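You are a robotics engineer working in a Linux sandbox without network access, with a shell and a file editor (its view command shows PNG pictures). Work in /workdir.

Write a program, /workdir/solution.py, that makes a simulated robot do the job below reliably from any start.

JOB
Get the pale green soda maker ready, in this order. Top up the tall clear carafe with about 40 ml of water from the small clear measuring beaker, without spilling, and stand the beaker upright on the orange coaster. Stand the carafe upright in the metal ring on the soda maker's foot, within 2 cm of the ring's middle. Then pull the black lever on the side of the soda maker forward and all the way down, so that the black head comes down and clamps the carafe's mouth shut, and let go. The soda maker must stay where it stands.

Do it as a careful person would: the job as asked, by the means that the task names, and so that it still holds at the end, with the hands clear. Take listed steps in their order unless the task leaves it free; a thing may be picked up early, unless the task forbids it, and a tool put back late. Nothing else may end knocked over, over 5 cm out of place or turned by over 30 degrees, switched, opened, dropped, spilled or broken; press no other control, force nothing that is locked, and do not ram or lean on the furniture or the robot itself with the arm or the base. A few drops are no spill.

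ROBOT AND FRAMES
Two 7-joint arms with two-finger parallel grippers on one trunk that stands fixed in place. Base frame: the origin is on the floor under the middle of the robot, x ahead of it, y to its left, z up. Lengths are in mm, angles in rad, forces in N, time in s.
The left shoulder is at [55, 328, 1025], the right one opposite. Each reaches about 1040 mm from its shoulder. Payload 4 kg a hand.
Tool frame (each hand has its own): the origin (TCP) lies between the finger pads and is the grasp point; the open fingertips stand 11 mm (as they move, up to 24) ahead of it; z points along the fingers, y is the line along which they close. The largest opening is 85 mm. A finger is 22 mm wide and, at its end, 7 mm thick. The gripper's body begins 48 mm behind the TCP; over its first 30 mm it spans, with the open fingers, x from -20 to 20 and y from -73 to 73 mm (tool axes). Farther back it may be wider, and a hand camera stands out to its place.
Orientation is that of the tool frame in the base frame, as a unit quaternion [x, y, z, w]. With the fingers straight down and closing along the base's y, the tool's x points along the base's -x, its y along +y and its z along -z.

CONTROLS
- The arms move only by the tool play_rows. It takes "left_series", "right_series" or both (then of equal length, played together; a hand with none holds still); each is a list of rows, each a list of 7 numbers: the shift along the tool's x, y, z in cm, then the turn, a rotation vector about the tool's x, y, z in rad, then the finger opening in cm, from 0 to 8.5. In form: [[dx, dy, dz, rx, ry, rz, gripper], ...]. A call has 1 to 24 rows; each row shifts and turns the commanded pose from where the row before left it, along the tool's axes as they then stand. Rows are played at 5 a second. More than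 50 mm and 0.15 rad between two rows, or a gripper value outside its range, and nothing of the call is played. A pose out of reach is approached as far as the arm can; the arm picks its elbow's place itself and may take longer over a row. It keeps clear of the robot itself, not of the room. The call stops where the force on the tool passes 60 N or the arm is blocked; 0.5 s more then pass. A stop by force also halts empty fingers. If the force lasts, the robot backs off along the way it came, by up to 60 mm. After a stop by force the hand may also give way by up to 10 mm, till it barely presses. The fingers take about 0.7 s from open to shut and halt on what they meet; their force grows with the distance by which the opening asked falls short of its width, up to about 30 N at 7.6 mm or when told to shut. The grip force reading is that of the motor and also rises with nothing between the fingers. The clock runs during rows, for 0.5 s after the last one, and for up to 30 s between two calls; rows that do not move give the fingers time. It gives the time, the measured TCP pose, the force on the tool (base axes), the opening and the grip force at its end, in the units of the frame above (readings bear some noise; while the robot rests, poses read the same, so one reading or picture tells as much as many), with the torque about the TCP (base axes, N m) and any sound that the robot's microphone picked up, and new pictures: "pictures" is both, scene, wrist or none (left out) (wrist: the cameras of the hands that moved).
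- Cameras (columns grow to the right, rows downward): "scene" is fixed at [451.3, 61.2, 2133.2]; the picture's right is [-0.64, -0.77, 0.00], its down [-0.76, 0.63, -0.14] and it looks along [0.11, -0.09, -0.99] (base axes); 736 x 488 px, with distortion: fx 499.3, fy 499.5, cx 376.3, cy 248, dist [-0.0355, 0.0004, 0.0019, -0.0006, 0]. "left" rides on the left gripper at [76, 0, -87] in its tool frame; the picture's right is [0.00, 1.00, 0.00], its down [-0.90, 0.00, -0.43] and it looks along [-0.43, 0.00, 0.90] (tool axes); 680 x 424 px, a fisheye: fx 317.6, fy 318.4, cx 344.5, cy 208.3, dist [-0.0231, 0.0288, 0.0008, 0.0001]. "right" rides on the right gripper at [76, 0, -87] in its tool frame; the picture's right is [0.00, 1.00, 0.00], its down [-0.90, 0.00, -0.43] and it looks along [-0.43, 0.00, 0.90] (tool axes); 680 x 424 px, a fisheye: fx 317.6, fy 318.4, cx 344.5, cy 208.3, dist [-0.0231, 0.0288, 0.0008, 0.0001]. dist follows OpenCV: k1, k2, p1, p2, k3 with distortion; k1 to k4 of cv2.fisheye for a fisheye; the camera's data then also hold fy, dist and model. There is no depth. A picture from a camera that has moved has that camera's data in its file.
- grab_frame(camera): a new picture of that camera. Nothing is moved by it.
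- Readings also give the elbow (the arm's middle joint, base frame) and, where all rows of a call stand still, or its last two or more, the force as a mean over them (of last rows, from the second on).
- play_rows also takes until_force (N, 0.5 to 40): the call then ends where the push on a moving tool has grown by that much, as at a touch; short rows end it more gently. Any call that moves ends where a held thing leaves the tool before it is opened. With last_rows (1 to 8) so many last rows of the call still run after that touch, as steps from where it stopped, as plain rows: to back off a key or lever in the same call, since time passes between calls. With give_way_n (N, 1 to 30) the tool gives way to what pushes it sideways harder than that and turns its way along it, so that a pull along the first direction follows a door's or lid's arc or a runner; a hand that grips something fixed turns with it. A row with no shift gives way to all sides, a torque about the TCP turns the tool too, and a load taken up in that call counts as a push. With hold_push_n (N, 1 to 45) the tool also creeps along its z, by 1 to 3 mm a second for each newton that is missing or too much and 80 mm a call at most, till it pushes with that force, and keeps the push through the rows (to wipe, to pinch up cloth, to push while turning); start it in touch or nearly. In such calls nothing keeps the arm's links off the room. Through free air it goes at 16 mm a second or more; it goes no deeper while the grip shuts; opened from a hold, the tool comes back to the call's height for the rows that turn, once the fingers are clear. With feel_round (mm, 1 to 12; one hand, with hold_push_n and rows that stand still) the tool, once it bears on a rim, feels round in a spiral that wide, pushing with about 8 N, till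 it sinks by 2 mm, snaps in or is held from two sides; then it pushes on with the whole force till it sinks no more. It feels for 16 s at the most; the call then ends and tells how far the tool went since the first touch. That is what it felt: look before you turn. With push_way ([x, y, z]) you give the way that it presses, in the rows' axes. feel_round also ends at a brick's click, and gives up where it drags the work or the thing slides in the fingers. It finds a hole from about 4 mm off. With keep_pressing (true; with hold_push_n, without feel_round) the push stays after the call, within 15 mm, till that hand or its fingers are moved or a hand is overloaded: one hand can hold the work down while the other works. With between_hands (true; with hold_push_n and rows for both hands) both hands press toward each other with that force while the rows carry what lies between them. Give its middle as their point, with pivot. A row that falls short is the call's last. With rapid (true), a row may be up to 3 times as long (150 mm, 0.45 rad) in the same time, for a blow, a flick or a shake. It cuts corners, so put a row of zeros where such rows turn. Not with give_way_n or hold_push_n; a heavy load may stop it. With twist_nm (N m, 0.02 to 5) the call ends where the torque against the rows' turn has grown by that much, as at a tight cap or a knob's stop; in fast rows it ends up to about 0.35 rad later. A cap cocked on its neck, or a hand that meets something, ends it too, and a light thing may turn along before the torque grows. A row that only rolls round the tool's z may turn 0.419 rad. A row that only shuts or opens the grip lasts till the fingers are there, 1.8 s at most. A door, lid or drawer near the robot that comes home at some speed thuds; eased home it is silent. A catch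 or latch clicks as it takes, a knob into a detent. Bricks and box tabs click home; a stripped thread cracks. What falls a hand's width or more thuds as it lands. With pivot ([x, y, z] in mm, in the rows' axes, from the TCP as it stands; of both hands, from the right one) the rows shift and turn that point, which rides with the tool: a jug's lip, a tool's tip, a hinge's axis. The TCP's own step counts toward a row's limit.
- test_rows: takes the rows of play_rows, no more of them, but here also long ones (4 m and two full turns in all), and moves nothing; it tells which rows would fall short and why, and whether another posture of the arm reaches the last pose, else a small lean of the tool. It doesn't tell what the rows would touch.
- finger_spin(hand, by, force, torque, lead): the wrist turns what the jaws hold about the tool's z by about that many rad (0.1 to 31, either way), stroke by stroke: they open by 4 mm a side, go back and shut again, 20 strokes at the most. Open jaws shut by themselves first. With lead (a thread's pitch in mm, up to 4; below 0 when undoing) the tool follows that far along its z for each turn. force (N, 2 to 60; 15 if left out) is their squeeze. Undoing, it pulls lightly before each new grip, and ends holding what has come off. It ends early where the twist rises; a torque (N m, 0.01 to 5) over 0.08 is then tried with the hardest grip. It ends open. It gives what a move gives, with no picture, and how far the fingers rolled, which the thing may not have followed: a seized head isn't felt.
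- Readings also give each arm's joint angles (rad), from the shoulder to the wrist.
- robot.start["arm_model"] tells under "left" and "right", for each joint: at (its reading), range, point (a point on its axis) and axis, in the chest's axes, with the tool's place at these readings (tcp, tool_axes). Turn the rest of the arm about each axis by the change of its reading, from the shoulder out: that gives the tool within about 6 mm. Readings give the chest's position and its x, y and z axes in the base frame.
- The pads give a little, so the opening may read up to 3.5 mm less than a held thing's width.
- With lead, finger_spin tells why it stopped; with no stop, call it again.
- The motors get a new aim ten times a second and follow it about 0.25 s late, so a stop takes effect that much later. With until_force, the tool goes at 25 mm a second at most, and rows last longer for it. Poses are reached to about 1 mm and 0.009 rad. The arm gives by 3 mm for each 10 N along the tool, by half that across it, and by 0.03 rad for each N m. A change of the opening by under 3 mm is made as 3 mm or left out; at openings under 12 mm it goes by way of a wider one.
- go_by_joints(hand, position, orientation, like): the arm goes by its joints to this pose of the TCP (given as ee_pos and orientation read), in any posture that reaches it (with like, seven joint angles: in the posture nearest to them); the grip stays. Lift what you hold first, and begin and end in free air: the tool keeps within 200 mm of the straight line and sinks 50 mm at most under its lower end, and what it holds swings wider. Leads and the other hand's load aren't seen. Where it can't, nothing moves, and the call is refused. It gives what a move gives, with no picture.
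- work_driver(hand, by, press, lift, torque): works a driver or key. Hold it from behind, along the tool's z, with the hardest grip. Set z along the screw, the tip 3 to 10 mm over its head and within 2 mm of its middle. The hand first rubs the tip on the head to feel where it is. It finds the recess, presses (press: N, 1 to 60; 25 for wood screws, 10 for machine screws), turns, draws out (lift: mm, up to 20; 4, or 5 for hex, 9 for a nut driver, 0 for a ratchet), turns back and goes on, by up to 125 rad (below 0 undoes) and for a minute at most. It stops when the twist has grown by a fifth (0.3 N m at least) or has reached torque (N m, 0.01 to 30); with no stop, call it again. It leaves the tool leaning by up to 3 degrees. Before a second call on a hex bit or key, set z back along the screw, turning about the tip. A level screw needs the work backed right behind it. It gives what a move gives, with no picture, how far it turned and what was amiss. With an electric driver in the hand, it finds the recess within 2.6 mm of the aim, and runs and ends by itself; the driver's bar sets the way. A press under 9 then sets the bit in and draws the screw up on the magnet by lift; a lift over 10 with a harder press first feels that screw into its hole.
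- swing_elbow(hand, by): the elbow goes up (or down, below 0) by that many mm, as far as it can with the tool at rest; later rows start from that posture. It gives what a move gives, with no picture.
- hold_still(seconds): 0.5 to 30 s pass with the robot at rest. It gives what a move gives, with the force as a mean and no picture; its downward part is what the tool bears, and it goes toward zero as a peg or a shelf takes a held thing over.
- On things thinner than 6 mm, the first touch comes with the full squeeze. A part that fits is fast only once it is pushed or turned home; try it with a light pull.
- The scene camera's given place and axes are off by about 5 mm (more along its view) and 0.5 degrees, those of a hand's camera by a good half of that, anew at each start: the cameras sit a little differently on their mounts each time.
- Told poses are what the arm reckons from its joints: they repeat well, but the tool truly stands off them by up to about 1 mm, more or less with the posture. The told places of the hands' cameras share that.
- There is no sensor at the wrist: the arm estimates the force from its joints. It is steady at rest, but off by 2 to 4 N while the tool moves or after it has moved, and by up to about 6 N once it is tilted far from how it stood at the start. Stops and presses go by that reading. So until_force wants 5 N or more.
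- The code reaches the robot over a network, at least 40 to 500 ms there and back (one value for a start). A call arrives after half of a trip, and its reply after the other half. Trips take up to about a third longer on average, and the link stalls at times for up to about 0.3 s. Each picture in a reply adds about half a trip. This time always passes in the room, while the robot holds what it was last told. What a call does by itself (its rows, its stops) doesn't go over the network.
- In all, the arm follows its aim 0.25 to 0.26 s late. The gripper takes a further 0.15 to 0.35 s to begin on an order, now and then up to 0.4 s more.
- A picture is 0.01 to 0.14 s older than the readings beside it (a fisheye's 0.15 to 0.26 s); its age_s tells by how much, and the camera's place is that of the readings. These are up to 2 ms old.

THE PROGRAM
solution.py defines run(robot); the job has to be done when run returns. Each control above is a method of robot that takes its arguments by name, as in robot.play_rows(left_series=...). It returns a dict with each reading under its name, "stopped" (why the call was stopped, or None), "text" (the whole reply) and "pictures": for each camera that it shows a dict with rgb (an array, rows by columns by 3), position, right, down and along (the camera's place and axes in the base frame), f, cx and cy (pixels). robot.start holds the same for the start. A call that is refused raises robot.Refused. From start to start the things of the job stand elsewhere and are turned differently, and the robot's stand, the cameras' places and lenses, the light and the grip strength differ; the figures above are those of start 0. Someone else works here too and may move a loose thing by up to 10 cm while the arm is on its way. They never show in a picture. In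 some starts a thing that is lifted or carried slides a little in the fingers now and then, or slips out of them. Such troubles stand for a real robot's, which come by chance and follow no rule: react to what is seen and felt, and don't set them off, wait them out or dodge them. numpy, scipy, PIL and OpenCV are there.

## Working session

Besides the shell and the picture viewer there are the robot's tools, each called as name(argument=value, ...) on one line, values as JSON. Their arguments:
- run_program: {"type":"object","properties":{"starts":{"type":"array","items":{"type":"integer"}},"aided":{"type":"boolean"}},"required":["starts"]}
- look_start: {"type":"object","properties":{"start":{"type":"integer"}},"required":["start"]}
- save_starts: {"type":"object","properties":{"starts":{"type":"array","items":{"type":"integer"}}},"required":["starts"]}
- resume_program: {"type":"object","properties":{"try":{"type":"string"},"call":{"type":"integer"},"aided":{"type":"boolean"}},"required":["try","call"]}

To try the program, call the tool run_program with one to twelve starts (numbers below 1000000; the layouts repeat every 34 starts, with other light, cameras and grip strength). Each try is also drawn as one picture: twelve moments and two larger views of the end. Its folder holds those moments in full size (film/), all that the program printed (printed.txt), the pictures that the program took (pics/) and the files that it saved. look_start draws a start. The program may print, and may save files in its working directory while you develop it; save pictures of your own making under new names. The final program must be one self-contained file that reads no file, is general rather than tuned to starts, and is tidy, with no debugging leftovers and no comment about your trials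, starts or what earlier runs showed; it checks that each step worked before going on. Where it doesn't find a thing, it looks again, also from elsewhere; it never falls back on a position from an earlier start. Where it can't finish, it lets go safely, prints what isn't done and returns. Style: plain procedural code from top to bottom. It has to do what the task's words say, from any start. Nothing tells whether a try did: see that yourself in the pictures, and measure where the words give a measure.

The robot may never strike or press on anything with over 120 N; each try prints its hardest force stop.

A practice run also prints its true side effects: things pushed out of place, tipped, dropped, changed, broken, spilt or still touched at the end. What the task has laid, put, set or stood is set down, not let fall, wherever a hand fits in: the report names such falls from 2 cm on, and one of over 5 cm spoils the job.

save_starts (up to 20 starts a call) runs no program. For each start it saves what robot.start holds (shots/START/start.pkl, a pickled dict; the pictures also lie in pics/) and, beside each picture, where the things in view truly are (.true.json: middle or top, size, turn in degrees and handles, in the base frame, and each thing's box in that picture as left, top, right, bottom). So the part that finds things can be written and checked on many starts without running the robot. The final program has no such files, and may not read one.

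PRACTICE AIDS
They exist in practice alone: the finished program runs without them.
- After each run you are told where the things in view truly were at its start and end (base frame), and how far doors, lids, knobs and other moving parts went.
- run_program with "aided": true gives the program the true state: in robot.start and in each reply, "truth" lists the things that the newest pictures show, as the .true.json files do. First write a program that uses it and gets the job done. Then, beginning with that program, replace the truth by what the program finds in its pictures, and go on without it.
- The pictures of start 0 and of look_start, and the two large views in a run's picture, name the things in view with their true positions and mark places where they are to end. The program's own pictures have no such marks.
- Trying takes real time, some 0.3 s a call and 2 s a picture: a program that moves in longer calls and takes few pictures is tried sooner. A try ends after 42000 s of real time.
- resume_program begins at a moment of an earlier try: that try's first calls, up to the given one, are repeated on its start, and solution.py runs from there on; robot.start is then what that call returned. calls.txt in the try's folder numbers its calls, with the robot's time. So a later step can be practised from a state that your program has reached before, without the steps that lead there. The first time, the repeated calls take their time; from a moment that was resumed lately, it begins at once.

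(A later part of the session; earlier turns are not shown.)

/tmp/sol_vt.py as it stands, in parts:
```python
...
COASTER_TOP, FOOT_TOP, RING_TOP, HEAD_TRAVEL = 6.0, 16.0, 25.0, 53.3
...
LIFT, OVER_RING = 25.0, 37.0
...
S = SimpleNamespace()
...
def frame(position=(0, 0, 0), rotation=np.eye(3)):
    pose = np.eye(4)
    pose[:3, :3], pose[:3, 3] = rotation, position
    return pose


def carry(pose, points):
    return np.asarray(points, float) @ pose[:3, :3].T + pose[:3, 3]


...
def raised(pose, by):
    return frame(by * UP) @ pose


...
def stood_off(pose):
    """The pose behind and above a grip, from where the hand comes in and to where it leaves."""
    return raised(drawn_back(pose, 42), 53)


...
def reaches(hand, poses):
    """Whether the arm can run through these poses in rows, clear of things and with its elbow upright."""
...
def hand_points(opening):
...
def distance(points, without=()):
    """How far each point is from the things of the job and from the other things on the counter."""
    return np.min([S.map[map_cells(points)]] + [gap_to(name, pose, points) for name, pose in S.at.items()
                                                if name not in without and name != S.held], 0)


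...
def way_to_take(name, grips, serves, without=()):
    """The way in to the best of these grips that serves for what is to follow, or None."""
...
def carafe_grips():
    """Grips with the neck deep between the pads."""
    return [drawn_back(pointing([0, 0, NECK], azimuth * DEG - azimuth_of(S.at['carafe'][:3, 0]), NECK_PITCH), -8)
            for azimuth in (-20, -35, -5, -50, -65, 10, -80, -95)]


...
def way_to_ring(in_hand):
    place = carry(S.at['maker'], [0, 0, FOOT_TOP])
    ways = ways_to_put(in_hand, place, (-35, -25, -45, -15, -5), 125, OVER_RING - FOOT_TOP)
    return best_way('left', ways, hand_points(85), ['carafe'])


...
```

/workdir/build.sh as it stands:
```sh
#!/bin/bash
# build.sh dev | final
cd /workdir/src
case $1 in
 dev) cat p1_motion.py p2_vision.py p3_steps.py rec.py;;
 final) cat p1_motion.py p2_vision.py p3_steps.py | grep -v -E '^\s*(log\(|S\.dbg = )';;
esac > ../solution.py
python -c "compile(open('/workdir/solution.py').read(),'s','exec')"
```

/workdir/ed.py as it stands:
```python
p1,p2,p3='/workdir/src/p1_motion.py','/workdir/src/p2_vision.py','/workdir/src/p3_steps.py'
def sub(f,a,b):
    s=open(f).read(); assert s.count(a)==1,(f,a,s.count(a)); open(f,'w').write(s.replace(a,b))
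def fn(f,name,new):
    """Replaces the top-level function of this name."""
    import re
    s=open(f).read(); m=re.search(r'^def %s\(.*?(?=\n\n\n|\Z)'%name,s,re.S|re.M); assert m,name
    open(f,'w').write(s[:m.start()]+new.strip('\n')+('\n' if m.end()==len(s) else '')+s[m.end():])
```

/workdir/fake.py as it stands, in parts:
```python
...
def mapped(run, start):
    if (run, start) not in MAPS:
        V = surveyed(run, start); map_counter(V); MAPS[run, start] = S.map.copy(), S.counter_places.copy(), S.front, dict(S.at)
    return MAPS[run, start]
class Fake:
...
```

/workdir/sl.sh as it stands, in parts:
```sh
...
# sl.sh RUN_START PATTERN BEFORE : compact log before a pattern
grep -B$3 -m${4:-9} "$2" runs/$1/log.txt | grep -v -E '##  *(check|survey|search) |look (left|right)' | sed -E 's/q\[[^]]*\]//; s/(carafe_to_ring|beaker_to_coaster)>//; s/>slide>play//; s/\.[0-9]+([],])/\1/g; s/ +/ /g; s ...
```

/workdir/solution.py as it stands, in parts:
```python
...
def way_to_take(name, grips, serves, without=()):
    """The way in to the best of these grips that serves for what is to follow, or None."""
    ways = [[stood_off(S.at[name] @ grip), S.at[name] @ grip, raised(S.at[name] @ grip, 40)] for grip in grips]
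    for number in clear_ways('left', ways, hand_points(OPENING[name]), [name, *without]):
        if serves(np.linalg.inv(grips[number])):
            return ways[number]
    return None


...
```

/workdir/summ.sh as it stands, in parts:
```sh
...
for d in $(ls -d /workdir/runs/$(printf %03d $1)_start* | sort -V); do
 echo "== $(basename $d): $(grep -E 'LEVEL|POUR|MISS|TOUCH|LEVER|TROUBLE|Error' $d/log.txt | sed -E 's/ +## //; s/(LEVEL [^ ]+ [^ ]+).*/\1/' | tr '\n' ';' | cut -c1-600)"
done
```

run_program(starts=[51,56,62,68,42,44], aided=true)

```text
start 51: the program ran to its end; ended at 1142 s after 459 calls; force stops 0; side effects: none; picture: runs/039_start51/film.png
truly, at the start (base frame, mm): small measuring beaker middle [590.0, 220.0, 945.0], turned 180.0 degrees; soda carafe middle [537.0, 125.0, 1007.0], turned 125.0 degrees; cork coaster middle [758.0, 135.0, 913.0], turned -88.0 degrees; soda maker stand top [755.0, -10.0, 926.0], turned -90.0 degrees; soda maker clamp lever middle [770.0, -64.0, 1268.0], turned to 0.1 degrees (shut 0.0, open 85.0); strawberry middle [550.0, -338.0, 929.0], turned -154.0 degrees; strawberry middle [581.0, -297.0, 929.0], turned 86.0 degrees; blue berry dish middle [580.0, -320.0, 921.0], turned 90.0 degrees; strawberry middle [604.0, -330.0, 930.0], turned -29.0 degrees; yellow pasta dish middle [615.0, 370.0, 936.0], turned 90.0 degrees; pasta maker start button middle [701.0, 325.0, 1123.0], slid to -0.0 (shut 0.0, open 3.0); pasta die ring middle [689.0, 370.0, 1035.0], turned to 60.0 degrees (shut 0.0, open 60.0); white milk pitcher middle [570.0, -100.0, 972.0], turned -90.0 degrees; blender speed dial middle [717.0, -320.0, 995.0], turned to 0.0 degrees (shut 0.0, open 120.0); blender jug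 middle [810.0, -345.0, 1163.0], turned -90.0 degrees
truly, at the end (base frame, mm): small measuring beaker middle [590.0, 220.0, 945.0], turned 180.0 degrees; soda carafe middle [757.0, -12.0, 1023.0], turned 140.0 degrees; cork coaster middle [758.0, 135.0, 913.0], turned -88.0 degrees; soda maker stand top [755.0, -10.0, 926.0], turned -90.0 degrees; soda maker clamp lever middle [770.0, -64.0, 1268.0], turned to 0.2 degrees (shut 0.0, open 85.0); white milk pitcher middle [570.0, -100.0, 972.0], turned -90.0 degrees; strawberry middle [581.0, -297.0, 929.0], turned 86.0 degrees; strawberry middle [550.0, -338.0, 929.0], turned -154.0 degrees; pasta maker start button middle [701.0, 325.0, 1123.0], slid to -0.0 (shut 0.0, open 3.0); blue berry dish middle [580.0, -320.0, 921.0], turned 90.0 degrees; strawberry middle [604.0, -330.0, 930.0], turned -29.0 degrees; soda maker head middle [755.0, -10.0, 1182.0], slid to 0.3 (shut 0.0, open 53.0); blender speed dial middle [717.0, -320.0, 995.0], turned to 0.0 degrees (shut 0.0, open 120.0); soda maker gas button middle [780.0, -10.0, 1274.0], slid to -0.0 (shut 0.0, open 8.0); pasta die ring middle [689.0, 370.0, 1035.0], turned to 60.0 degrees (shut 0.0, open 60.0); blender lid middle [810.0, -320.0, 1272.0], turned -90.0 degrees
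truly, parts that move: soda maker clamp lever turns from 0 (shut) to 85 (open) degrees: 0.1 at the start, 0.1 to 0.2 on the way, 0.2 at the end; pasta maker start button slides from 0 (shut) to 3 (open) mm: -0 at the start, -0 to -0 on the way, -0 at the end; pasta die ring turns from 0 (shut) to 60 (open) degrees: 60 at the start, 60 to 60 on the way, 60 at the end; blender speed dial turns from 0 (shut) to 120 (open) degrees: 0 at the start, 0 to 0 on the way, 0 at the end; soda maker head slides from 0 (shut) to 53 (open) mm: 0.2 at the start, 0.2 to 0.3 on the way, 0.3 at the end; soda maker gas button slides from 0 (shut) to 8 (open) mm: -0 at the start, -0 to -0 on the way, -0 at the end; pasta maker lid turns from 0 (shut) to 98 (open) degrees: -0 at the start, -0 to -0 on the way, -0 at the end; blender drive turns from 0 (shut) to 180 (open) degrees: 0 at the start, 0 to 0 on the way, 0 at the end
Looking again, because the carafe slid in the fingers
Looking again, because there is no room for the hand
Looking again, because there is no room for the hand
Looking again, because there is no room for the hand
Looking again, because there is no room for the hand
Looking again, because there is no room for the hand
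Looking again, because there is no room for the hand
Looking again, because there is no room for the hand
Looking again, because there is no room for the hand
Looking again, because there is no room for the hand
Looking again, because there is no room for the hand
Looking again, because there is no room for the hand
Not done: stand the beaker on the coaster, stand the carafe in the ring, pull the lever down, clear the hands

start 56: the program ran to its end; ended at 1141 s after 453 calls; force stops 0; side effects: none; picture: runs/039_start56/film.png
truly, at the start (base frame, mm): small measuring beaker middle [590.0, 220.0, 945.0], turned 180.0 degrees; soda carafe middle [523.0, 127.0, 1007.0], turned -34.0 degrees; cork coaster middle [832.0, 174.0, 913.0], turned 47.0 degrees; soda maker stand top [755.0, -10.0, 926.0], turned -90.0 degrees; soda maker clamp lever middle [770.0, -64.0, 1268.0], turned to 0.1 degrees (shut 0.0, open 85.0); strawberry middle [550.0, -338.0, 929.0], turned -154.0 degrees; strawberry middle [581.0, -297.0, 929.0], turned 86.0 degrees; blue berry dish middle [580.0, -320.0, 921.0], turned 90.0 degrees; strawberry middle [604.0, -330.0, 930.0], turned -29.0 degrees; yellow pasta dish middle [615.0, 370.0, 936.0], turned 90.0 degrees; pasta maker start button middle [701.0, 325.0, 1123.0], slid to -0.0 (shut 0.0, open 3.0); pasta die ring middle [689.0, 370.0, 1035.0], turned to 60.0 degrees (shut 0.0, open 60.0); white milk pitcher middle [570.0, -100.0, 972.0], turned -90.0 degrees; blender speed dial middle [717.0, -320.0, 995.0], turned to 0.0 degrees (shut 0.0, open 120.0); blender jug middle [810.0, -345.0, 1163.0], turned -90.0 degrees; blender drive middle [810.0, -320.0, 1056.0], turned to 0.0 degrees (shut 0.0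, open 180.0)
truly, at the end (base frame, mm): small measuring beaker middle [590.0, 220.0, 945.0], turned 180.0 degrees; soda carafe middle [756.0, -10.0, 1023.0], turned -19.0 degrees; cork coaster middle [832.0, 174.0, 913.0], turned 47.0 degrees; soda maker stand top [755.0, -10.0, 926.0], turned -90.0 degrees; soda maker clamp lever middle [770.0, -64.0, 1268.0], turned to 0.2 degrees (shut 0.0, open 85.0); white milk pitcher middle [570.0, -100.0, 972.0], turned -90.0 degrees; strawberry middle [581.0, -297.0, 929.0], turned 86.0 degrees; strawberry middle [550.0, -338.0, 929.0], turned -154.0 degrees; pasta maker start button middle [701.0, 325.0, 1123.0], slid to -0.0 (shut 0.0, open 3.0); blue berry dish middle [580.0, -320.0, 921.0], turned 90.0 degrees; strawberry middle [604.0, -330.0, 930.0], turned -29.0 degrees; soda maker head middle [755.0, -10.0, 1182.0], slid to 0.3 (shut 0.0, open 53.0); blender speed dial middle [717.0, -320.0, 995.0], turned to 0.0 degrees (shut 0.0, open 120.0); soda maker gas button middle [780.0, -10.0, 1274.0], slid to -0.0 (shut 0.0, open 8.0); blender lid middle [810.0, -320.0, 1272.0], turned -90.0 degrees; pasta die ring middle [689.0, 370.0, 1035.0], turned to 60.0 degrees (shut 0.0, open 60.0)
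truly, parts that move: soda maker clamp lever turns from 0 (shut) to 85 (open) degrees: 0.1 at the start, 0.1 to 0.2 on the way, 0.2 at the end; pasta maker start button slides from 0 (shut) to 3 (open) mm: -0 at the start, -0 to -0 on the way, -0 at the end; pasta die ring turns from 0 (shut) to 60 (open) degrees: 60 at the start, 60 to 60 on the way, 60 at the end; blender speed dial turns from 0 (shut) to 120 (open) degrees: 0 at the start, 0 to 0 on the way, 0 at the end; blender drive turns from 0 (shut) to 180 (open) degrees: 0 at the start, 0 to 0 on the way, 0 at the end; soda maker head slides from 0 (shut) to 53 (open) mm: 0.2 at the start, 0.2 to 0.3 on the way, 0.3 at the end; soda maker gas button slides from 0 (shut) to 8 (open) mm: -0 at the start, -0 to -0 on the way, -0 at the end; pasta maker lid turns from 0 (shut) to 98 (open) degrees: -0 at the start, -0 to -0 on the way, -0 at the end
Looking again, because there is no room for the hand
Looking again, because there is no room for the hand
Looking again, because there is no room for the hand
Looking again, because there is no room for the hand
Looking again, because there is no room for the hand
Looking again, because there is no room for the hand
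Looking again, because there is no room for the hand
Looking again, because there is no room for the hand
Looking again, because there is no room for the hand
Looking again, because there is no room for the hand
Looking again, because there is no room for the hand
Looking again, because there is no room for the hand
Not done: stand the beaker on the coaster, stand the carafe in the ring, pull the lever down, clear the hands

start 62: the program ran to its end; ended at 829 s after 428 calls; force stops 0; side effects: none; picture: runs/039_start62/film.png
truly, at the start (base frame, mm): small measuring beaker middle [601.0, 114.0, 945.0], turned 73.0 degrees; soda carafe middle [511.0, -20.0, 1007.0], turned 83.0 degrees; cork coaster middle [810.0, 33.0, 913.0], turned 86.0 degrees; soda maker stand top [755.0, -110.0, 926.0], turned -90.0 degrees; soda maker clamp lever middle [770.0, -164.0, 1268.0], turned to 0.1 degrees (shut 0.0, open 85.0); white milk pitcher middle [570.0, -200.0, 972.0], turned -90.0 degrees; strawberry middle [550.0, -438.0, 929.0], turned -154.0 degrees; strawberry middle [581.0, -397.0, 929.0], turned 86.0 degrees; blue berry dish middle [580.0, -420.0, 921.0], turned 90.0 degrees; yellow pasta dish middle [615.0, 270.0, 936.0], turned 90.0 degrees; strawberry middle [604.0, -430.0, 930.0], turned -29.0 degrees; pasta die ring middle [689.0, 270.0, 1035.0], turned to 60.0 degrees (shut 0.0, open 60.0); pasta maker start button middle [701.0, 225.0, 1123.0], slid to -0.0 (shut 0.0, open 3.0); blender speed dial middle [717.0, -420.0, 995.0], turned to 0.0 degrees (shut 0.0, open 120.0); flour crock middle [610.0, 610.0, 965.0], turned -90.0 degrees; soda maker head middle [755.0, -110.0, 1182.0], slid to 0.2 (shut 0.0, open 53.0)
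truly, at the end (base frame, mm): small measuring beaker middle [601.0, 114.0, 945.0], turned 73.0 degrees; soda carafe middle [753.0, -110.0, 1023.0], turned 15.0 degrees; cork coaster middle [810.0, 33.0, 913.0], turned 86.0 degrees; soda maker clamp lever middle [732.0, -163.0, 1235.0], turned to 85.0 degrees (shut 0.0, open 85.0); white milk pitcher middle [570.0, -200.0, 972.0], turned -90.0 degrees; pasta maker start button middle [701.0, 225.0, 1123.0], slid to -0.0 (shut 0.0, open 3.0); pasta die ring middle [689.0, 270.0, 1035.0], turned to 60.0 degrees (shut 0.0, open 60.0); yellow pasta dish middle [615.0, 270.0, 936.0], turned 90.0 degrees; soda maker head middle [754.0, -109.0, 1130.0], slid to 51.9 (shut 0.0, open 53.0); strawberry middle [581.0, -397.0, 929.0], turned 86.0 degrees; soda maker gas button middle [779.0, -110.0, 1274.0], slid to -0.0 (shut 0.0, open 8.0); strawberry middle [550.0, -438.0, 929.0], turned -154.0 degrees; blue berry dish middle [580.0, -420.0, 921.0], turned 90.0 degrees; strawberry middle [604.0, -430.0, 930.0], turned -29.0 degrees; blender speed dial middle [717.0, -420.0, 995.0], turned to 0.0 degrees (shut 0.0, open 120.0)
truly, parts that move: soda maker clamp lever turns from 0 (shut) to 85 (open) degrees: 0.1 at the start, 0.1 to 85 on the way, 85 at the end; pasta die ring turns from 0 (shut) to 60 (open) degrees: 60 at the start, 60 to 60 on the way, 60 at the end; pasta maker start button slides from 0 (shut) to 3 (open) mm: -0 at the start, -0 to -0 on the way, -0 at the end; blender speed dial turns from 0 (shut) to 120 (open) degrees: 0 at the start, 0 to 0 on the way, 0 at the end; soda maker head slides from 0 (shut) to 53 (open) mm: 0.2 at the start, 0.2 to 51.9 on the way, 51.9 at the end; soda maker gas button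 slides from 0 (shut) to 8 (open) mm: -0 at the start, -0 to -0 on the way, -0 at the end; pasta maker lid turns from 0 (shut) to 98 (open) degrees: -0 at the start, -0 to -0 on the way, -0 at the end; blender drive turns from 0 (shut) to 180 (open) degrees: 0 at the start, 0 to 0 on the way, 0 at the end
Looking again, because the carafe slid in the fingers
Done: about 0 ml added, beaker on the coaster, carafe clamped in the ring.

start 68: the program ran to its end; ended at 1069 s after 450 calls; force stops 0; side effects: none; picture: runs/039_start68/film.png
truly, at the start (base frame, mm): small measuring beaker middle [492.0, 169.0, 945.0], turned -48.0 degrees; soda carafe middle [469.0, 42.0, 1007.0], turned -118.0 degrees; cork coaster middle [816.0, 136.0, 913.0], turned -27.0 degrees; soda maker stand top [705.0, -60.0, 926.0], turned -90.0 degrees; soda maker clamp lever middle [720.0, -114.0, 1268.0], turned to 0.1 degrees (shut 0.0, open 85.0); strawberry middle [500.0, -388.0, 929.0], turned -154.0 degrees; strawberry middle [531.0, -347.0, 929.0], turned 86.0 degrees; blue berry dish middle [530.0, -370.0, 921.0], turned 90.0 degrees; strawberry middle [554.0, -380.0, 930.0], turned -29.0 degrees; yellow pasta dish middle [565.0, 320.0, 936.0], turned 90.0 degrees; white milk pitcher middle [520.0, -150.0, 972.0], turned -90.0 degrees; pasta die ring middle [639.0, 320.0, 1035.0], turned to 60.0 degrees (shut 0.0, open 60.0); pasta maker start button middle [651.0, 275.0, 1123.0], slid to -0.0 (shut 0.0, open 3.0); blender speed dial middle [667.0, -370.0, 995.0], turned to 0.0 degrees (shut 0.0, open 120.0); blender jug middle [760.0, -395.0, 1163.0], turned -90.0 degrees; blender drive middle [760.0, -370.0, 1056.0], turned to 0.0 degrees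 (shut 0.0, open 180.0)
truly, at the end (base frame, mm): small measuring beaker middle [492.0, 169.0, 945.0], turned -48.0 degrees; soda carafe middle [705.0, -61.0, 1023.0], turned -147.0 degrees; cork coaster middle [816.0, 136.0, 913.0], turned -27.0 degrees; soda maker stand top [705.0, -60.0, 926.0], turned -90.0 degrees; soda maker clamp lever middle [720.0, -114.0, 1268.0], turned to 0.2 degrees (shut 0.0, open 85.0); pasta maker start button middle [651.0, 275.0, 1123.0], slid to -0.0 (shut 0.0, open 3.0); white milk pitcher middle [520.0, -150.0, 972.0], turned -90.0 degrees; pasta die ring middle [639.0, 320.0, 1035.0], turned to 60.0 degrees (shut 0.0, open 60.0); soda maker head middle [705.0, -60.0, 1182.0], slid to 0.3 (shut 0.0, open 53.0); yellow pasta dish middle [565.0, 320.0, 936.0], turned 90.0 degrees; soda maker gas button middle [730.0, -60.0, 1274.0], slid to -0.0 (shut 0.0, open 8.0); strawberry middle [531.0, -347.0, 929.0], turned 86.0 degrees; strawberry middle [500.0, -388.0, 929.0], turned -154.0 degrees; blue berry dish middle [530.0, -370.0, 921.0], turned 90.0 degrees; strawberry middle [554.0, -380.0, 930.0], turned -29.0 degrees; blender speed dial middle [667.0, -370.0, 995.0], turned to 0.0 degrees (shut 0.0, open 120.0)
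truly, parts that move: soda maker clamp lever turns from 0 (shut) to 85 (open) degrees: 0.1 at the start, 0.1 to 0.2 on the way, 0.2 at the end; pasta die ring turns from 0 (shut) to 60 (open) degrees: 60 at the start, 60 to 60 on the way, 60 at the end; pasta maker start button slides from 0 (shut) to 3 (open) mm: -0 at the start, -0 to -0 on the way, -0 at the end; blender speed dial turns from 0 (shut) to 120 (open) degrees: 0 at the start, 0 to 0 on the way, 0 at the end; blender drive turns from 0 (shut) to 180 (open) degrees: 0 at the start, 0 to 0 on the way, 0 at the end; soda maker head slides from 0 (shut) to 53 (open) mm: 0.2 at the start, 0.2 to 0.3 on the way, 0.3 at the end; soda maker gas button slides from 0 (shut) to 8 (open) mm: -0 at the start, -0 to -0 on the way, -0 at the end; pasta maker lid turns from 0 (shut) to 98 (open) degrees: -0 at the start, -0 to -0 on the way, -0 at the end
Looking again, because there is no room for the hand
Looking again, because there is no room for the hand
Looking again, because there is no room for the hand
Looking again, because there is no room for the hand
Looking again, because there is no room for the hand
Looking again, because there is no room for the hand
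Looking again, because there is no room for the hand
Looking again, because there is no room for the hand
Looking again, because there is no room for the hand
Looking again, because there is no room for the hand
Looking again, because there is no room for the hand
Looking again, because there is no room for the hand
Not done: stand the beaker on the coaster, stand the carafe in the ring, pull the lever down, clear the hands

start 42: the program ran to its end; ended at 659 s after 370 calls; force stops 0; side effects: none; picture: runs/039_start42/film.png
truly, at the start (base frame, mm): small measuring beaker middle [612.0, 217.0, 945.0], turned -170.0 degrees; soda carafe middle [624.0, 51.0, 1007.0], turned 143.0 degrees; cork coaster middle [830.0, 161.0, 913.0], turned -76.0 degrees; soda maker stand top [805.0, -10.0, 926.0], turned -90.0 degrees; soda maker clamp lever middle [820.0, -64.0, 1268.0], turned to 0.1 degrees (shut 0.0, open 85.0); strawberry middle [600.0, -338.0, 929.0], turned -154.0 degrees; strawberry middle [631.0, -297.0, 929.0], turned 86.0 degrees; blue berry dish middle [630.0, -320.0, 921.0], turned 90.0 degrees; strawberry middle [654.0, -330.0, 930.0], turned -29.0 degrees; yellow pasta dish middle [665.0, 370.0, 936.0], turned 90.0 degrees; white milk pitcher middle [620.0, -100.0, 972.0], turned -90.0 degrees; pasta maker start button middle [751.0, 325.0, 1123.0], slid to -0.0 (shut 0.0, open 3.0); pasta die ring middle [739.0, 370.0, 1035.0], turned to 60.0 degrees (shut 0.0, open 60.0); blender speed dial middle [767.0, -320.0, 995.0], turned to 0.0 degrees (shut 0.0, open 120.0)
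truly, at the end (base frame, mm): small measuring beaker middle [612.0, 217.0, 945.0], turned -170.0 degrees; soda carafe middle [803.0, -12.0, 1023.0], turned 68.0 degrees; cork coaster middle [830.0, 161.0, 913.0], turned -76.0 degrees; soda maker clamp lever middle [783.0, -65.0, 1235.0], turned to 84.6 degrees (shut 0.0, open 85.0); white milk pitcher middle [620.0, -100.0, 972.0], turned -90.0 degrees; pasta maker start button middle [751.0, 325.0, 1123.0], slid to -0.0 (shut 0.0, open 3.0); strawberry middle [600.0, -338.0, 929.0], turned -154.0 degrees; strawberry middle [631.0, -297.0, 929.0], turned 86.0 degrees; pasta die ring middle [739.0, 370.0, 1035.0], turned to 60.0 degrees (shut 0.0, open 60.0); blue berry dish middle [630.0, -320.0, 921.0], turned 90.0 degrees; yellow pasta dish middle [665.0, 370.0, 936.0], turned 90.0 degrees; strawberry middle [654.0, -330.0, 930.0], turned -29.0 degrees
truly, parts that move: soda maker clamp lever turns from 0 (shut) to 85 (open) degrees: 0.1 at the start, 0.1 to 84.7 on the way, 84.6 at the end; pasta maker start button slides from 0 (shut) to 3 (open) mm: -0 at the start, -0 to -0 on the way, -0 at the end; pasta die ring turns from 0 (shut) to 60 (open) degrees: 60 at the start, 60 to 60 on the way, 60 at the end; blender speed dial turns from 0 (shut) to 120 (open) degrees: 0 at the start, 0 to 0 on the way, 0 at the end; soda maker head slides from 0 (shut) to 53 (open) mm: 0.2 at the start, 0.2 to 51.9 on the way, 51.9 at the end; soda maker gas button slides from 0 (shut) to 8 (open) mm: -0 at the start, -0 to -0 on the way, -0 at the end; pasta maker lid turns from 0 (shut) to 98 (open) degrees: -0 at the start, -0 to -0 on the way, -0 at the end; dry goods cupboard lower right flap turns from 0 (shut) to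 88 (open) degrees: 0 at the start, 0 to 0 on the way, 0 at the end
Done: about 0 ml added, beaker on the coaster, carafe clamped in the ring.

start 44: the program ran to its end; ended at 1114 s after 434 calls; force stops 0; side effects: none; picture: runs/039_start44/film.png
truly, at the start (base frame, mm): small measuring beaker middle [641.0, 226.0, 945.0], turned 174.0 degrees; soda carafe middle [542.0, 55.0, 1007.0], turned 44.0 degrees; cork coaster middle [837.0, 125.0, 913.0], turned 179.0 degrees; soda maker stand top [755.0, -10.0, 926.0], turned -90.0 degrees; soda maker clamp lever middle [770.0, -64.0, 1268.0], turned to 0.1 degrees (shut 0.0, open 85.0); strawberry middle [550.0, -338.0, 929.0], turned -154.0 degrees; strawberry middle [581.0, -297.0, 929.0], turned 86.0 degrees; blue berry dish middle [580.0, -320.0, 921.0], turned 90.0 degrees; strawberry middle [604.0, -330.0, 930.0], turned -29.0 degrees; yellow pasta dish middle [615.0, 370.0, 936.0], turned 90.0 degrees; pasta maker start button middle [701.0, 325.0, 1123.0], slid to -0.0 (shut 0.0, open 3.0); pasta die ring middle [689.0, 370.0, 1035.0], turned to 60.0 degrees (shut 0.0, open 60.0); white milk pitcher middle [570.0, -100.0, 972.0], turned -90.0 degrees; blender speed dial middle [717.0, -320.0, 995.0], turned to 0.0 degrees (shut 0.0, open 120.0); blender jug middle [810.0, -345.0, 1163.0], turned -90.0 degrees; blender drive middle [810.0, -320.0, 1056.0], turned to 0.0 degrees (shut 0.0, open 180.0)
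truly, at the end (base frame, mm): small measuring beaker middle [641.0, 226.0, 945.0], turned 174.0 degrees; soda carafe middle [754.0, -11.0, 1023.0], turned 35.0 degrees; cork coaster middle [837.0, 125.0, 913.0], turned 179.0 degrees; soda maker stand top [755.0, -10.0, 926.0], turned -90.0 degrees; soda maker clamp lever middle [770.0, -64.0, 1268.0], turned to 0.1 degrees (shut 0.0, open 85.0); white milk pitcher middle [570.0, -100.0, 972.0], turned -90.0 degrees; strawberry middle [581.0, -297.0, 929.0], turned 86.0 degrees; strawberry middle [550.0, -338.0, 929.0], turned -154.0 degrees; pasta maker start button middle [701.0, 325.0, 1123.0], slid to -0.0 (shut 0.0, open 3.0); blue berry dish middle [580.0, -320.0, 921.0], turned 90.0 degrees; strawberry middle [604.0, -330.0, 930.0], turned -29.0 degrees; soda maker head middle [755.0, -10.0, 1182.0], slid to 0.2 (shut 0.0, open 53.0); blender speed dial middle [717.0, -320.0, 995.0], turned to 0.0 degrees (shut 0.0, open 120.0); soda maker gas button middle [780.0, -10.0, 1274.0], slid to -0.0 (shut 0.0, open 8.0); pasta die ring middle [689.0, 370.0, 1035.0], turned to 60.0 degrees (shut 0.0, open 60.0); blender lid middle [810.0, -320.0, 1272.0], turned -90.0 degrees
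truly, parts that move: soda maker clamp lever turns from 0 (shut) to 85 (open) degrees: 0.1 at the start, 0.1 to 0.1 on the way, 0.1 at the end; pasta maker start button slides from 0 (shut) to 3 (open) mm: -0 at the start, -0 to -0 on the way, -0 at the end; pasta die ring turns from 0 (shut) to 60 (open) degrees: 60 at the start, 60 to 60 on the way, 60 at the end; blender speed dial turns from 0 (shut) to 120 (open) degrees: 0 at the start, 0 to 0 on the way, 0 at the end; blender drive turns from 0 (shut) to 180 (open) degrees: 0 at the start, 0 to 0 on the way, 0 at the end; soda maker head slides from 0 (shut) to 53 (open) mm: 0.2 at the start, 0.2 to 0.2 on the way, 0.2 at the end; soda maker gas button slides from 0 (shut) to 8 (open) mm: -0 at the start, -0 to -0 on the way, -0 at the end; pasta maker lid turns from 0 (shut) to 98 (open) degrees: -0 at the start, -0 to -0 on the way, -0 at the end
Looking again, because there is no room for the hand
Looking again, because there is no room for the hand
Looking again, because there is no room for the hand
Looking again, because there is no room for the hand
Looking again, because there is no room for the hand
Looking again, because there is no room for the hand
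Looking again, because there is no room for the hand
Looking again, because there is no room for the hand
Looking again, because there is no room for the hand
Looking again, because there is no room for the hand
Looking again, because there is no room for the hand
Looking again, because there is no room for the hand
Not done: stand the beaker on the coaster, stand the carafe in the ring, pull the lever down, clear the hands
```

```bash
cd /workdir; export OMP_NUM_THREADS=1 OPENBLAS_NUM_THREADS=1; cat > t_ring.py <<'E'
from fake import *
for run,st in ((39,56),(39,68),(39,44)):
    m, places, front, at0 = mapped(run, st)
    r=Fake(st); S.robot=r; S.now=dict(r.start); S.at=dict(at0); S.map=m; S.held=None
    for z,dx in ((FOOT_TOP,0),(RING_TOP,-30)):
        S.at['carafe']=S.at['maker']@frame([dx,-dx*.6,z])
        print(st,z,'found' if way_to_take('carafe',carafe_grips(),lambda ih: way_to_ring(ih) is not None) is not None else 'NONE')
        for g in carafe_grips()[:4]:
            p=S.at['carafe']@g; way=[stood_off(p),p,raised(p,LIFT),raised(p,40)]
            print('   ',[round(distance(carry(q,hand_points(85)),['carafe']).min()) for q in way],reaches('left',way))
E
python t_ring.py; for s in 51 56 62 68 42 44; do echo $s $(grep -E '## held' runs/039_start$s/log.txt | sed -E 's/.*slip //; s/[][,]//g' | awk '$1<-3||$1>3||$5>2||$5<-2{printf "(%s %s %s) ",$1,$3,$5}') $(grep -E 'TOUCH|MISS' runs/039_start$s/log.txt | tr -d '#\n' | tr -s ' '); done
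```

```text
51 (-21.3 7.9 0.1) TOUCH 0.4 MISS [1.3, 1.1]
56 TOUCH 1.0 MISS [2.0, 2.0] MISS [-0.6, -0.1]
62 (-5.4 -0.0 -0.0) (-0.1 0.7 3.7) (-3.5 -0.2 -0.4) TOUCH 0.0 MISS [1.2, 1.0] TOUCH -0.2 MISS [2.1, 1.8] MISS [-0.3, -0.1] TOUCH -0.1 MISS [1.8, 2.1] MISS [-0.2, 0.8]
68 TOUCH 1.2 MISS [1.3, 2.3] MISS [-0.6, 0.9]
42 (-3.9 3.2 0.3) (-5.9 2.9 0.3) (-4.6 3.3 0.3) (-6.6 3.9 -0.3) (-4.9 3.5 0.4) TOUCH -4.8 MISS [2.6, 2.3] MISS [0.7, 0.3] TOUCH -7.0 MISS [3.8, 2.2] MISS [0.8, 0.1] TOUCH -5.6 MISS [2.9, 1.8] MISS [0.3, 0.5]
44 (-3.5 1.0 0.0) TOUCH 1.1 MISS [0.2, 1.4]Traceback (most recent call last):
  File "/workdir/t_ring.py", line 3, in <module>
    m, places, front, at0 = mapped(run, st)
                            ~~~~~~^^^^^^^^^
  File "/workdir/fake.py", line 15, in mapped
    V = surveyed(run, start); map_counter(V); MAPS[run, start] = S.map.copy(), S.counter_places.copy(), S.front, dict(S.at)
  File "/workdir/vt.py", line 71, in surveyed
    C=rv.calls(run,start); n1=[c['n'] for c in C if 'top_up' in c['stack']][0]
                              ~~~~~~~~~~~~~~~~~~~~~~~~~~~~~~~~~~~~~~~~~~~~~^^^
IndexError: list index out of range
```

```bash
cd /workdir && export OMP_NUM_THREADS=1 OPENBLAS_NUM_THREADS=1; sed -i "s/if 'top_up' in c\['stack'\]\]\[0\]/if 'top_up' in c['stack'] or 'beaker_to_coaster' in c['stack']][0]/" vt.py && python t_ring.py
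```

```text
56 16.0 NONE
    [12, 20, 16, 4] True
    [12, 16, 16, 4] True
    [12, 20, 16, 4] True
    [12, 5, 5, 4] True
56 25.0 found
    [27, 47, 22, 9] True
    [30, 47, 24, 11] True
    [19, 42, 20, 6] True
    [23, 39, 21, 7] True
68 16.0 NONE
    [12, 20, 16, 4] True
    [12, 16, 16, 4] True
    [12, 20, 16, 4] True
    [12, 5, 5, 4] True
68 25.0 found
    [27, 47, 22, 9] True
    [30, 47, 24, 11] True
    [19, 42, 20, 6] True
    [23, 39, 21, 7] True
44 16.0 NONE
    [12, 20, 16, 4] True
    [12, 16, 16, 4] True
    [12, 20, 16, 4] True
    [12, 5, 5, 4] True
44 25.0 found
    [27, 47, 22, 9] True
    [30, 47, 24, 11] True
    [19, 42, 20, 6] True
    [23, 39, 21, 7] True
```

```bash
cd /workdir && export OMP_NUM_THREADS=1 OPENBLAS_NUM_THREADS=1; python - <<'E'
from ed import *
sub(p3,"raised(S.at[name] @ grip, 40)] for grip in grips]","raised(S.at[name] @ grip, 34)] for grip in grips]")
E
python t_ring.py | grep -E 'found|NONE'; ./build.sh final; awk 'length>120{print FILENAME": "FNR": "length}' solution.py; python -m pyflakes solution.py 2>&1 | head; grep -n -E 'log\(|S\.dbg' solution.py; wc -l solution.py; grep -B12 -A14 'TROUBLE the carafe slid' runs/039_start51/log.txt | grep -v -E 'look (left|right)' | sed -E 's/q\[[^]]*\]//; s/(carafe_to_ring|beaker_to_coaster)>//g; s/>slide>play//; s/ +/ /g' | cut -c1-150
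```

```text
56 16.0 found
56 25.0 found
68 16.0 found
68 25.0 found
44 16.0 found
44 25.0 found
python3.13: No module named pyflakes
1328 solution.py
 ## check maker [754, -9, 910] score 0.56 err [-1.4, 0.5, 0.0] yaw -0 
 ## check coaster [757, 136, 910] score 1.13 err [-1.0, 0.9, 0.0] yaw 0 
 ## check carafe* [753, -11, 926] score 0.76 err [-0.0, 0.3, 0.0] yaw 0 
 ## check beaker [569, 220, 910] score 0.08 err [-1.4, 0.2, 0.0] yaw -82 
 ## search beaker [689, 165, 910] score 0.11 err [118.0, -54.7, 0.0] yaw -98 0.11 0.10 0.10 0.10
104 t196.8 take l [719.1, -7.5, 1152.1] F[-1.5, 2.2, -0.4] gap 85.3
105 t200.1 take l [761.1, -11.1, 1099.8] F[-1.2, 0.2, -1.0] gap 85.3
106 t202.4 take>close_on>set_fingers>play l [760.6, -11.7, 1100.7] F[-0.5, 0.2, -1.1] gap 54.8
107 t204.1 take l [761.3, -11.2, 1123.7] F[-2.4, 0.1, -8.4] gap 53.1
 ## held carafe [758, -10, 927] score 0.56 err [0.1, 1.2, -2.0] yaw 0 slip [-21.3, -0.6, 7.9] [-0.0, 0.1, 0.1] 
 ## TROUBLE the carafe slid in the fingers
110 t208.2 back_off>stand_down l [760.8, -12.1, 1121.2] F[-2.5, 1.6, -2.8] gap 53.1
 STOP stopped in row 7 (left hand): the force on the tool changed by as much as was asked; the commanded pose now li
111 t209.8 back_off>stand_down>let_go>set_fingers>play l [760.6, -11.3, 1121.4] F[-1.6, 1.4, -0.5] gap 85.3
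112 t211.7 back_off>stand_down>let_go l [719.6, -7.4, 1179.8] F[-2.2, 1.0, 0.1] gap 85.3
 ## check maker [754, -10, 910] score 0.58 err [-1.2, 0.4, 0.0] yaw -0 
 ## check coaster [757, 135, 910] score 1.34 err [-1.0, 0.4, 0.0] yaw 0 
 ## check carafe* [757, -11, 926] score 0.66 err [-0.2, 0.6, 0.0] yaw 0 
 ## check beaker [569, 221, 910] score 0.35 err [-1.4, 1.5, 0.0] yaw 120 
 ## search beaker [569, 221, 910] score 0.35 err [-1.4, 1.5, 0.0] yaw 120 0.35 0.32 0.31 0.27
116 t216.5 back_off l [601.1, 3.1, 1197.1] F[-0.3, -0.2, -1.1] gap 85.3
117 t217.5 back_off>set_fingers>play l [601.5, 2.9, 1197.0] F[-0.2, -0.3, -0.8] gap 85.3
118 t219.6 survey>hop l [528.1, -15.5, 1291.4] F[-1.0, 0.6, -1.4] gap 85.3
```

```bash
cd /workdir && python - <<'E'
import ast, builtins
src=open('solution.py').read(); t=ast.parse(src)
defined=set(dir(builtins))
for n in ast.walk(t):
    if isinstance(n,(ast.FunctionDef,ast.ClassDef)): defined.add(n.name)
    elif isinstance(n,ast.Name) and isinstance(n.ctx,ast.Store): defined.add(n.id)
    elif isinstance(n,ast.arg): defined.add(n.arg)
    elif isinstance(n,ast.alias): defined.add(n.asname or n.name)
    elif isinstance(n,ast.ExceptHandler) and n.name: defined.add(n.name)
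used={n.id for n in ast.walk(t) if isinstance(n,ast.Name) and isinstance(n.ctx,ast.Load)}
print('undefined',used-defined)
top={n.name for n in t.body if isinstance(n,ast.FunctionDef)}|{x.id for n in t.body if isinstance(n,ast.Assign) for x in ast.walk(n.targets[0]) if isinstance(x,ast.Name)}
print('unused',top-used)
E
cp -r src src_040 && cp solution.py src_040/solution_final.py; md5sum solution.py
```

```text
undefined set()
unused set()
a64ae577f6d953324e9eff8886c03c94  solution.py
```

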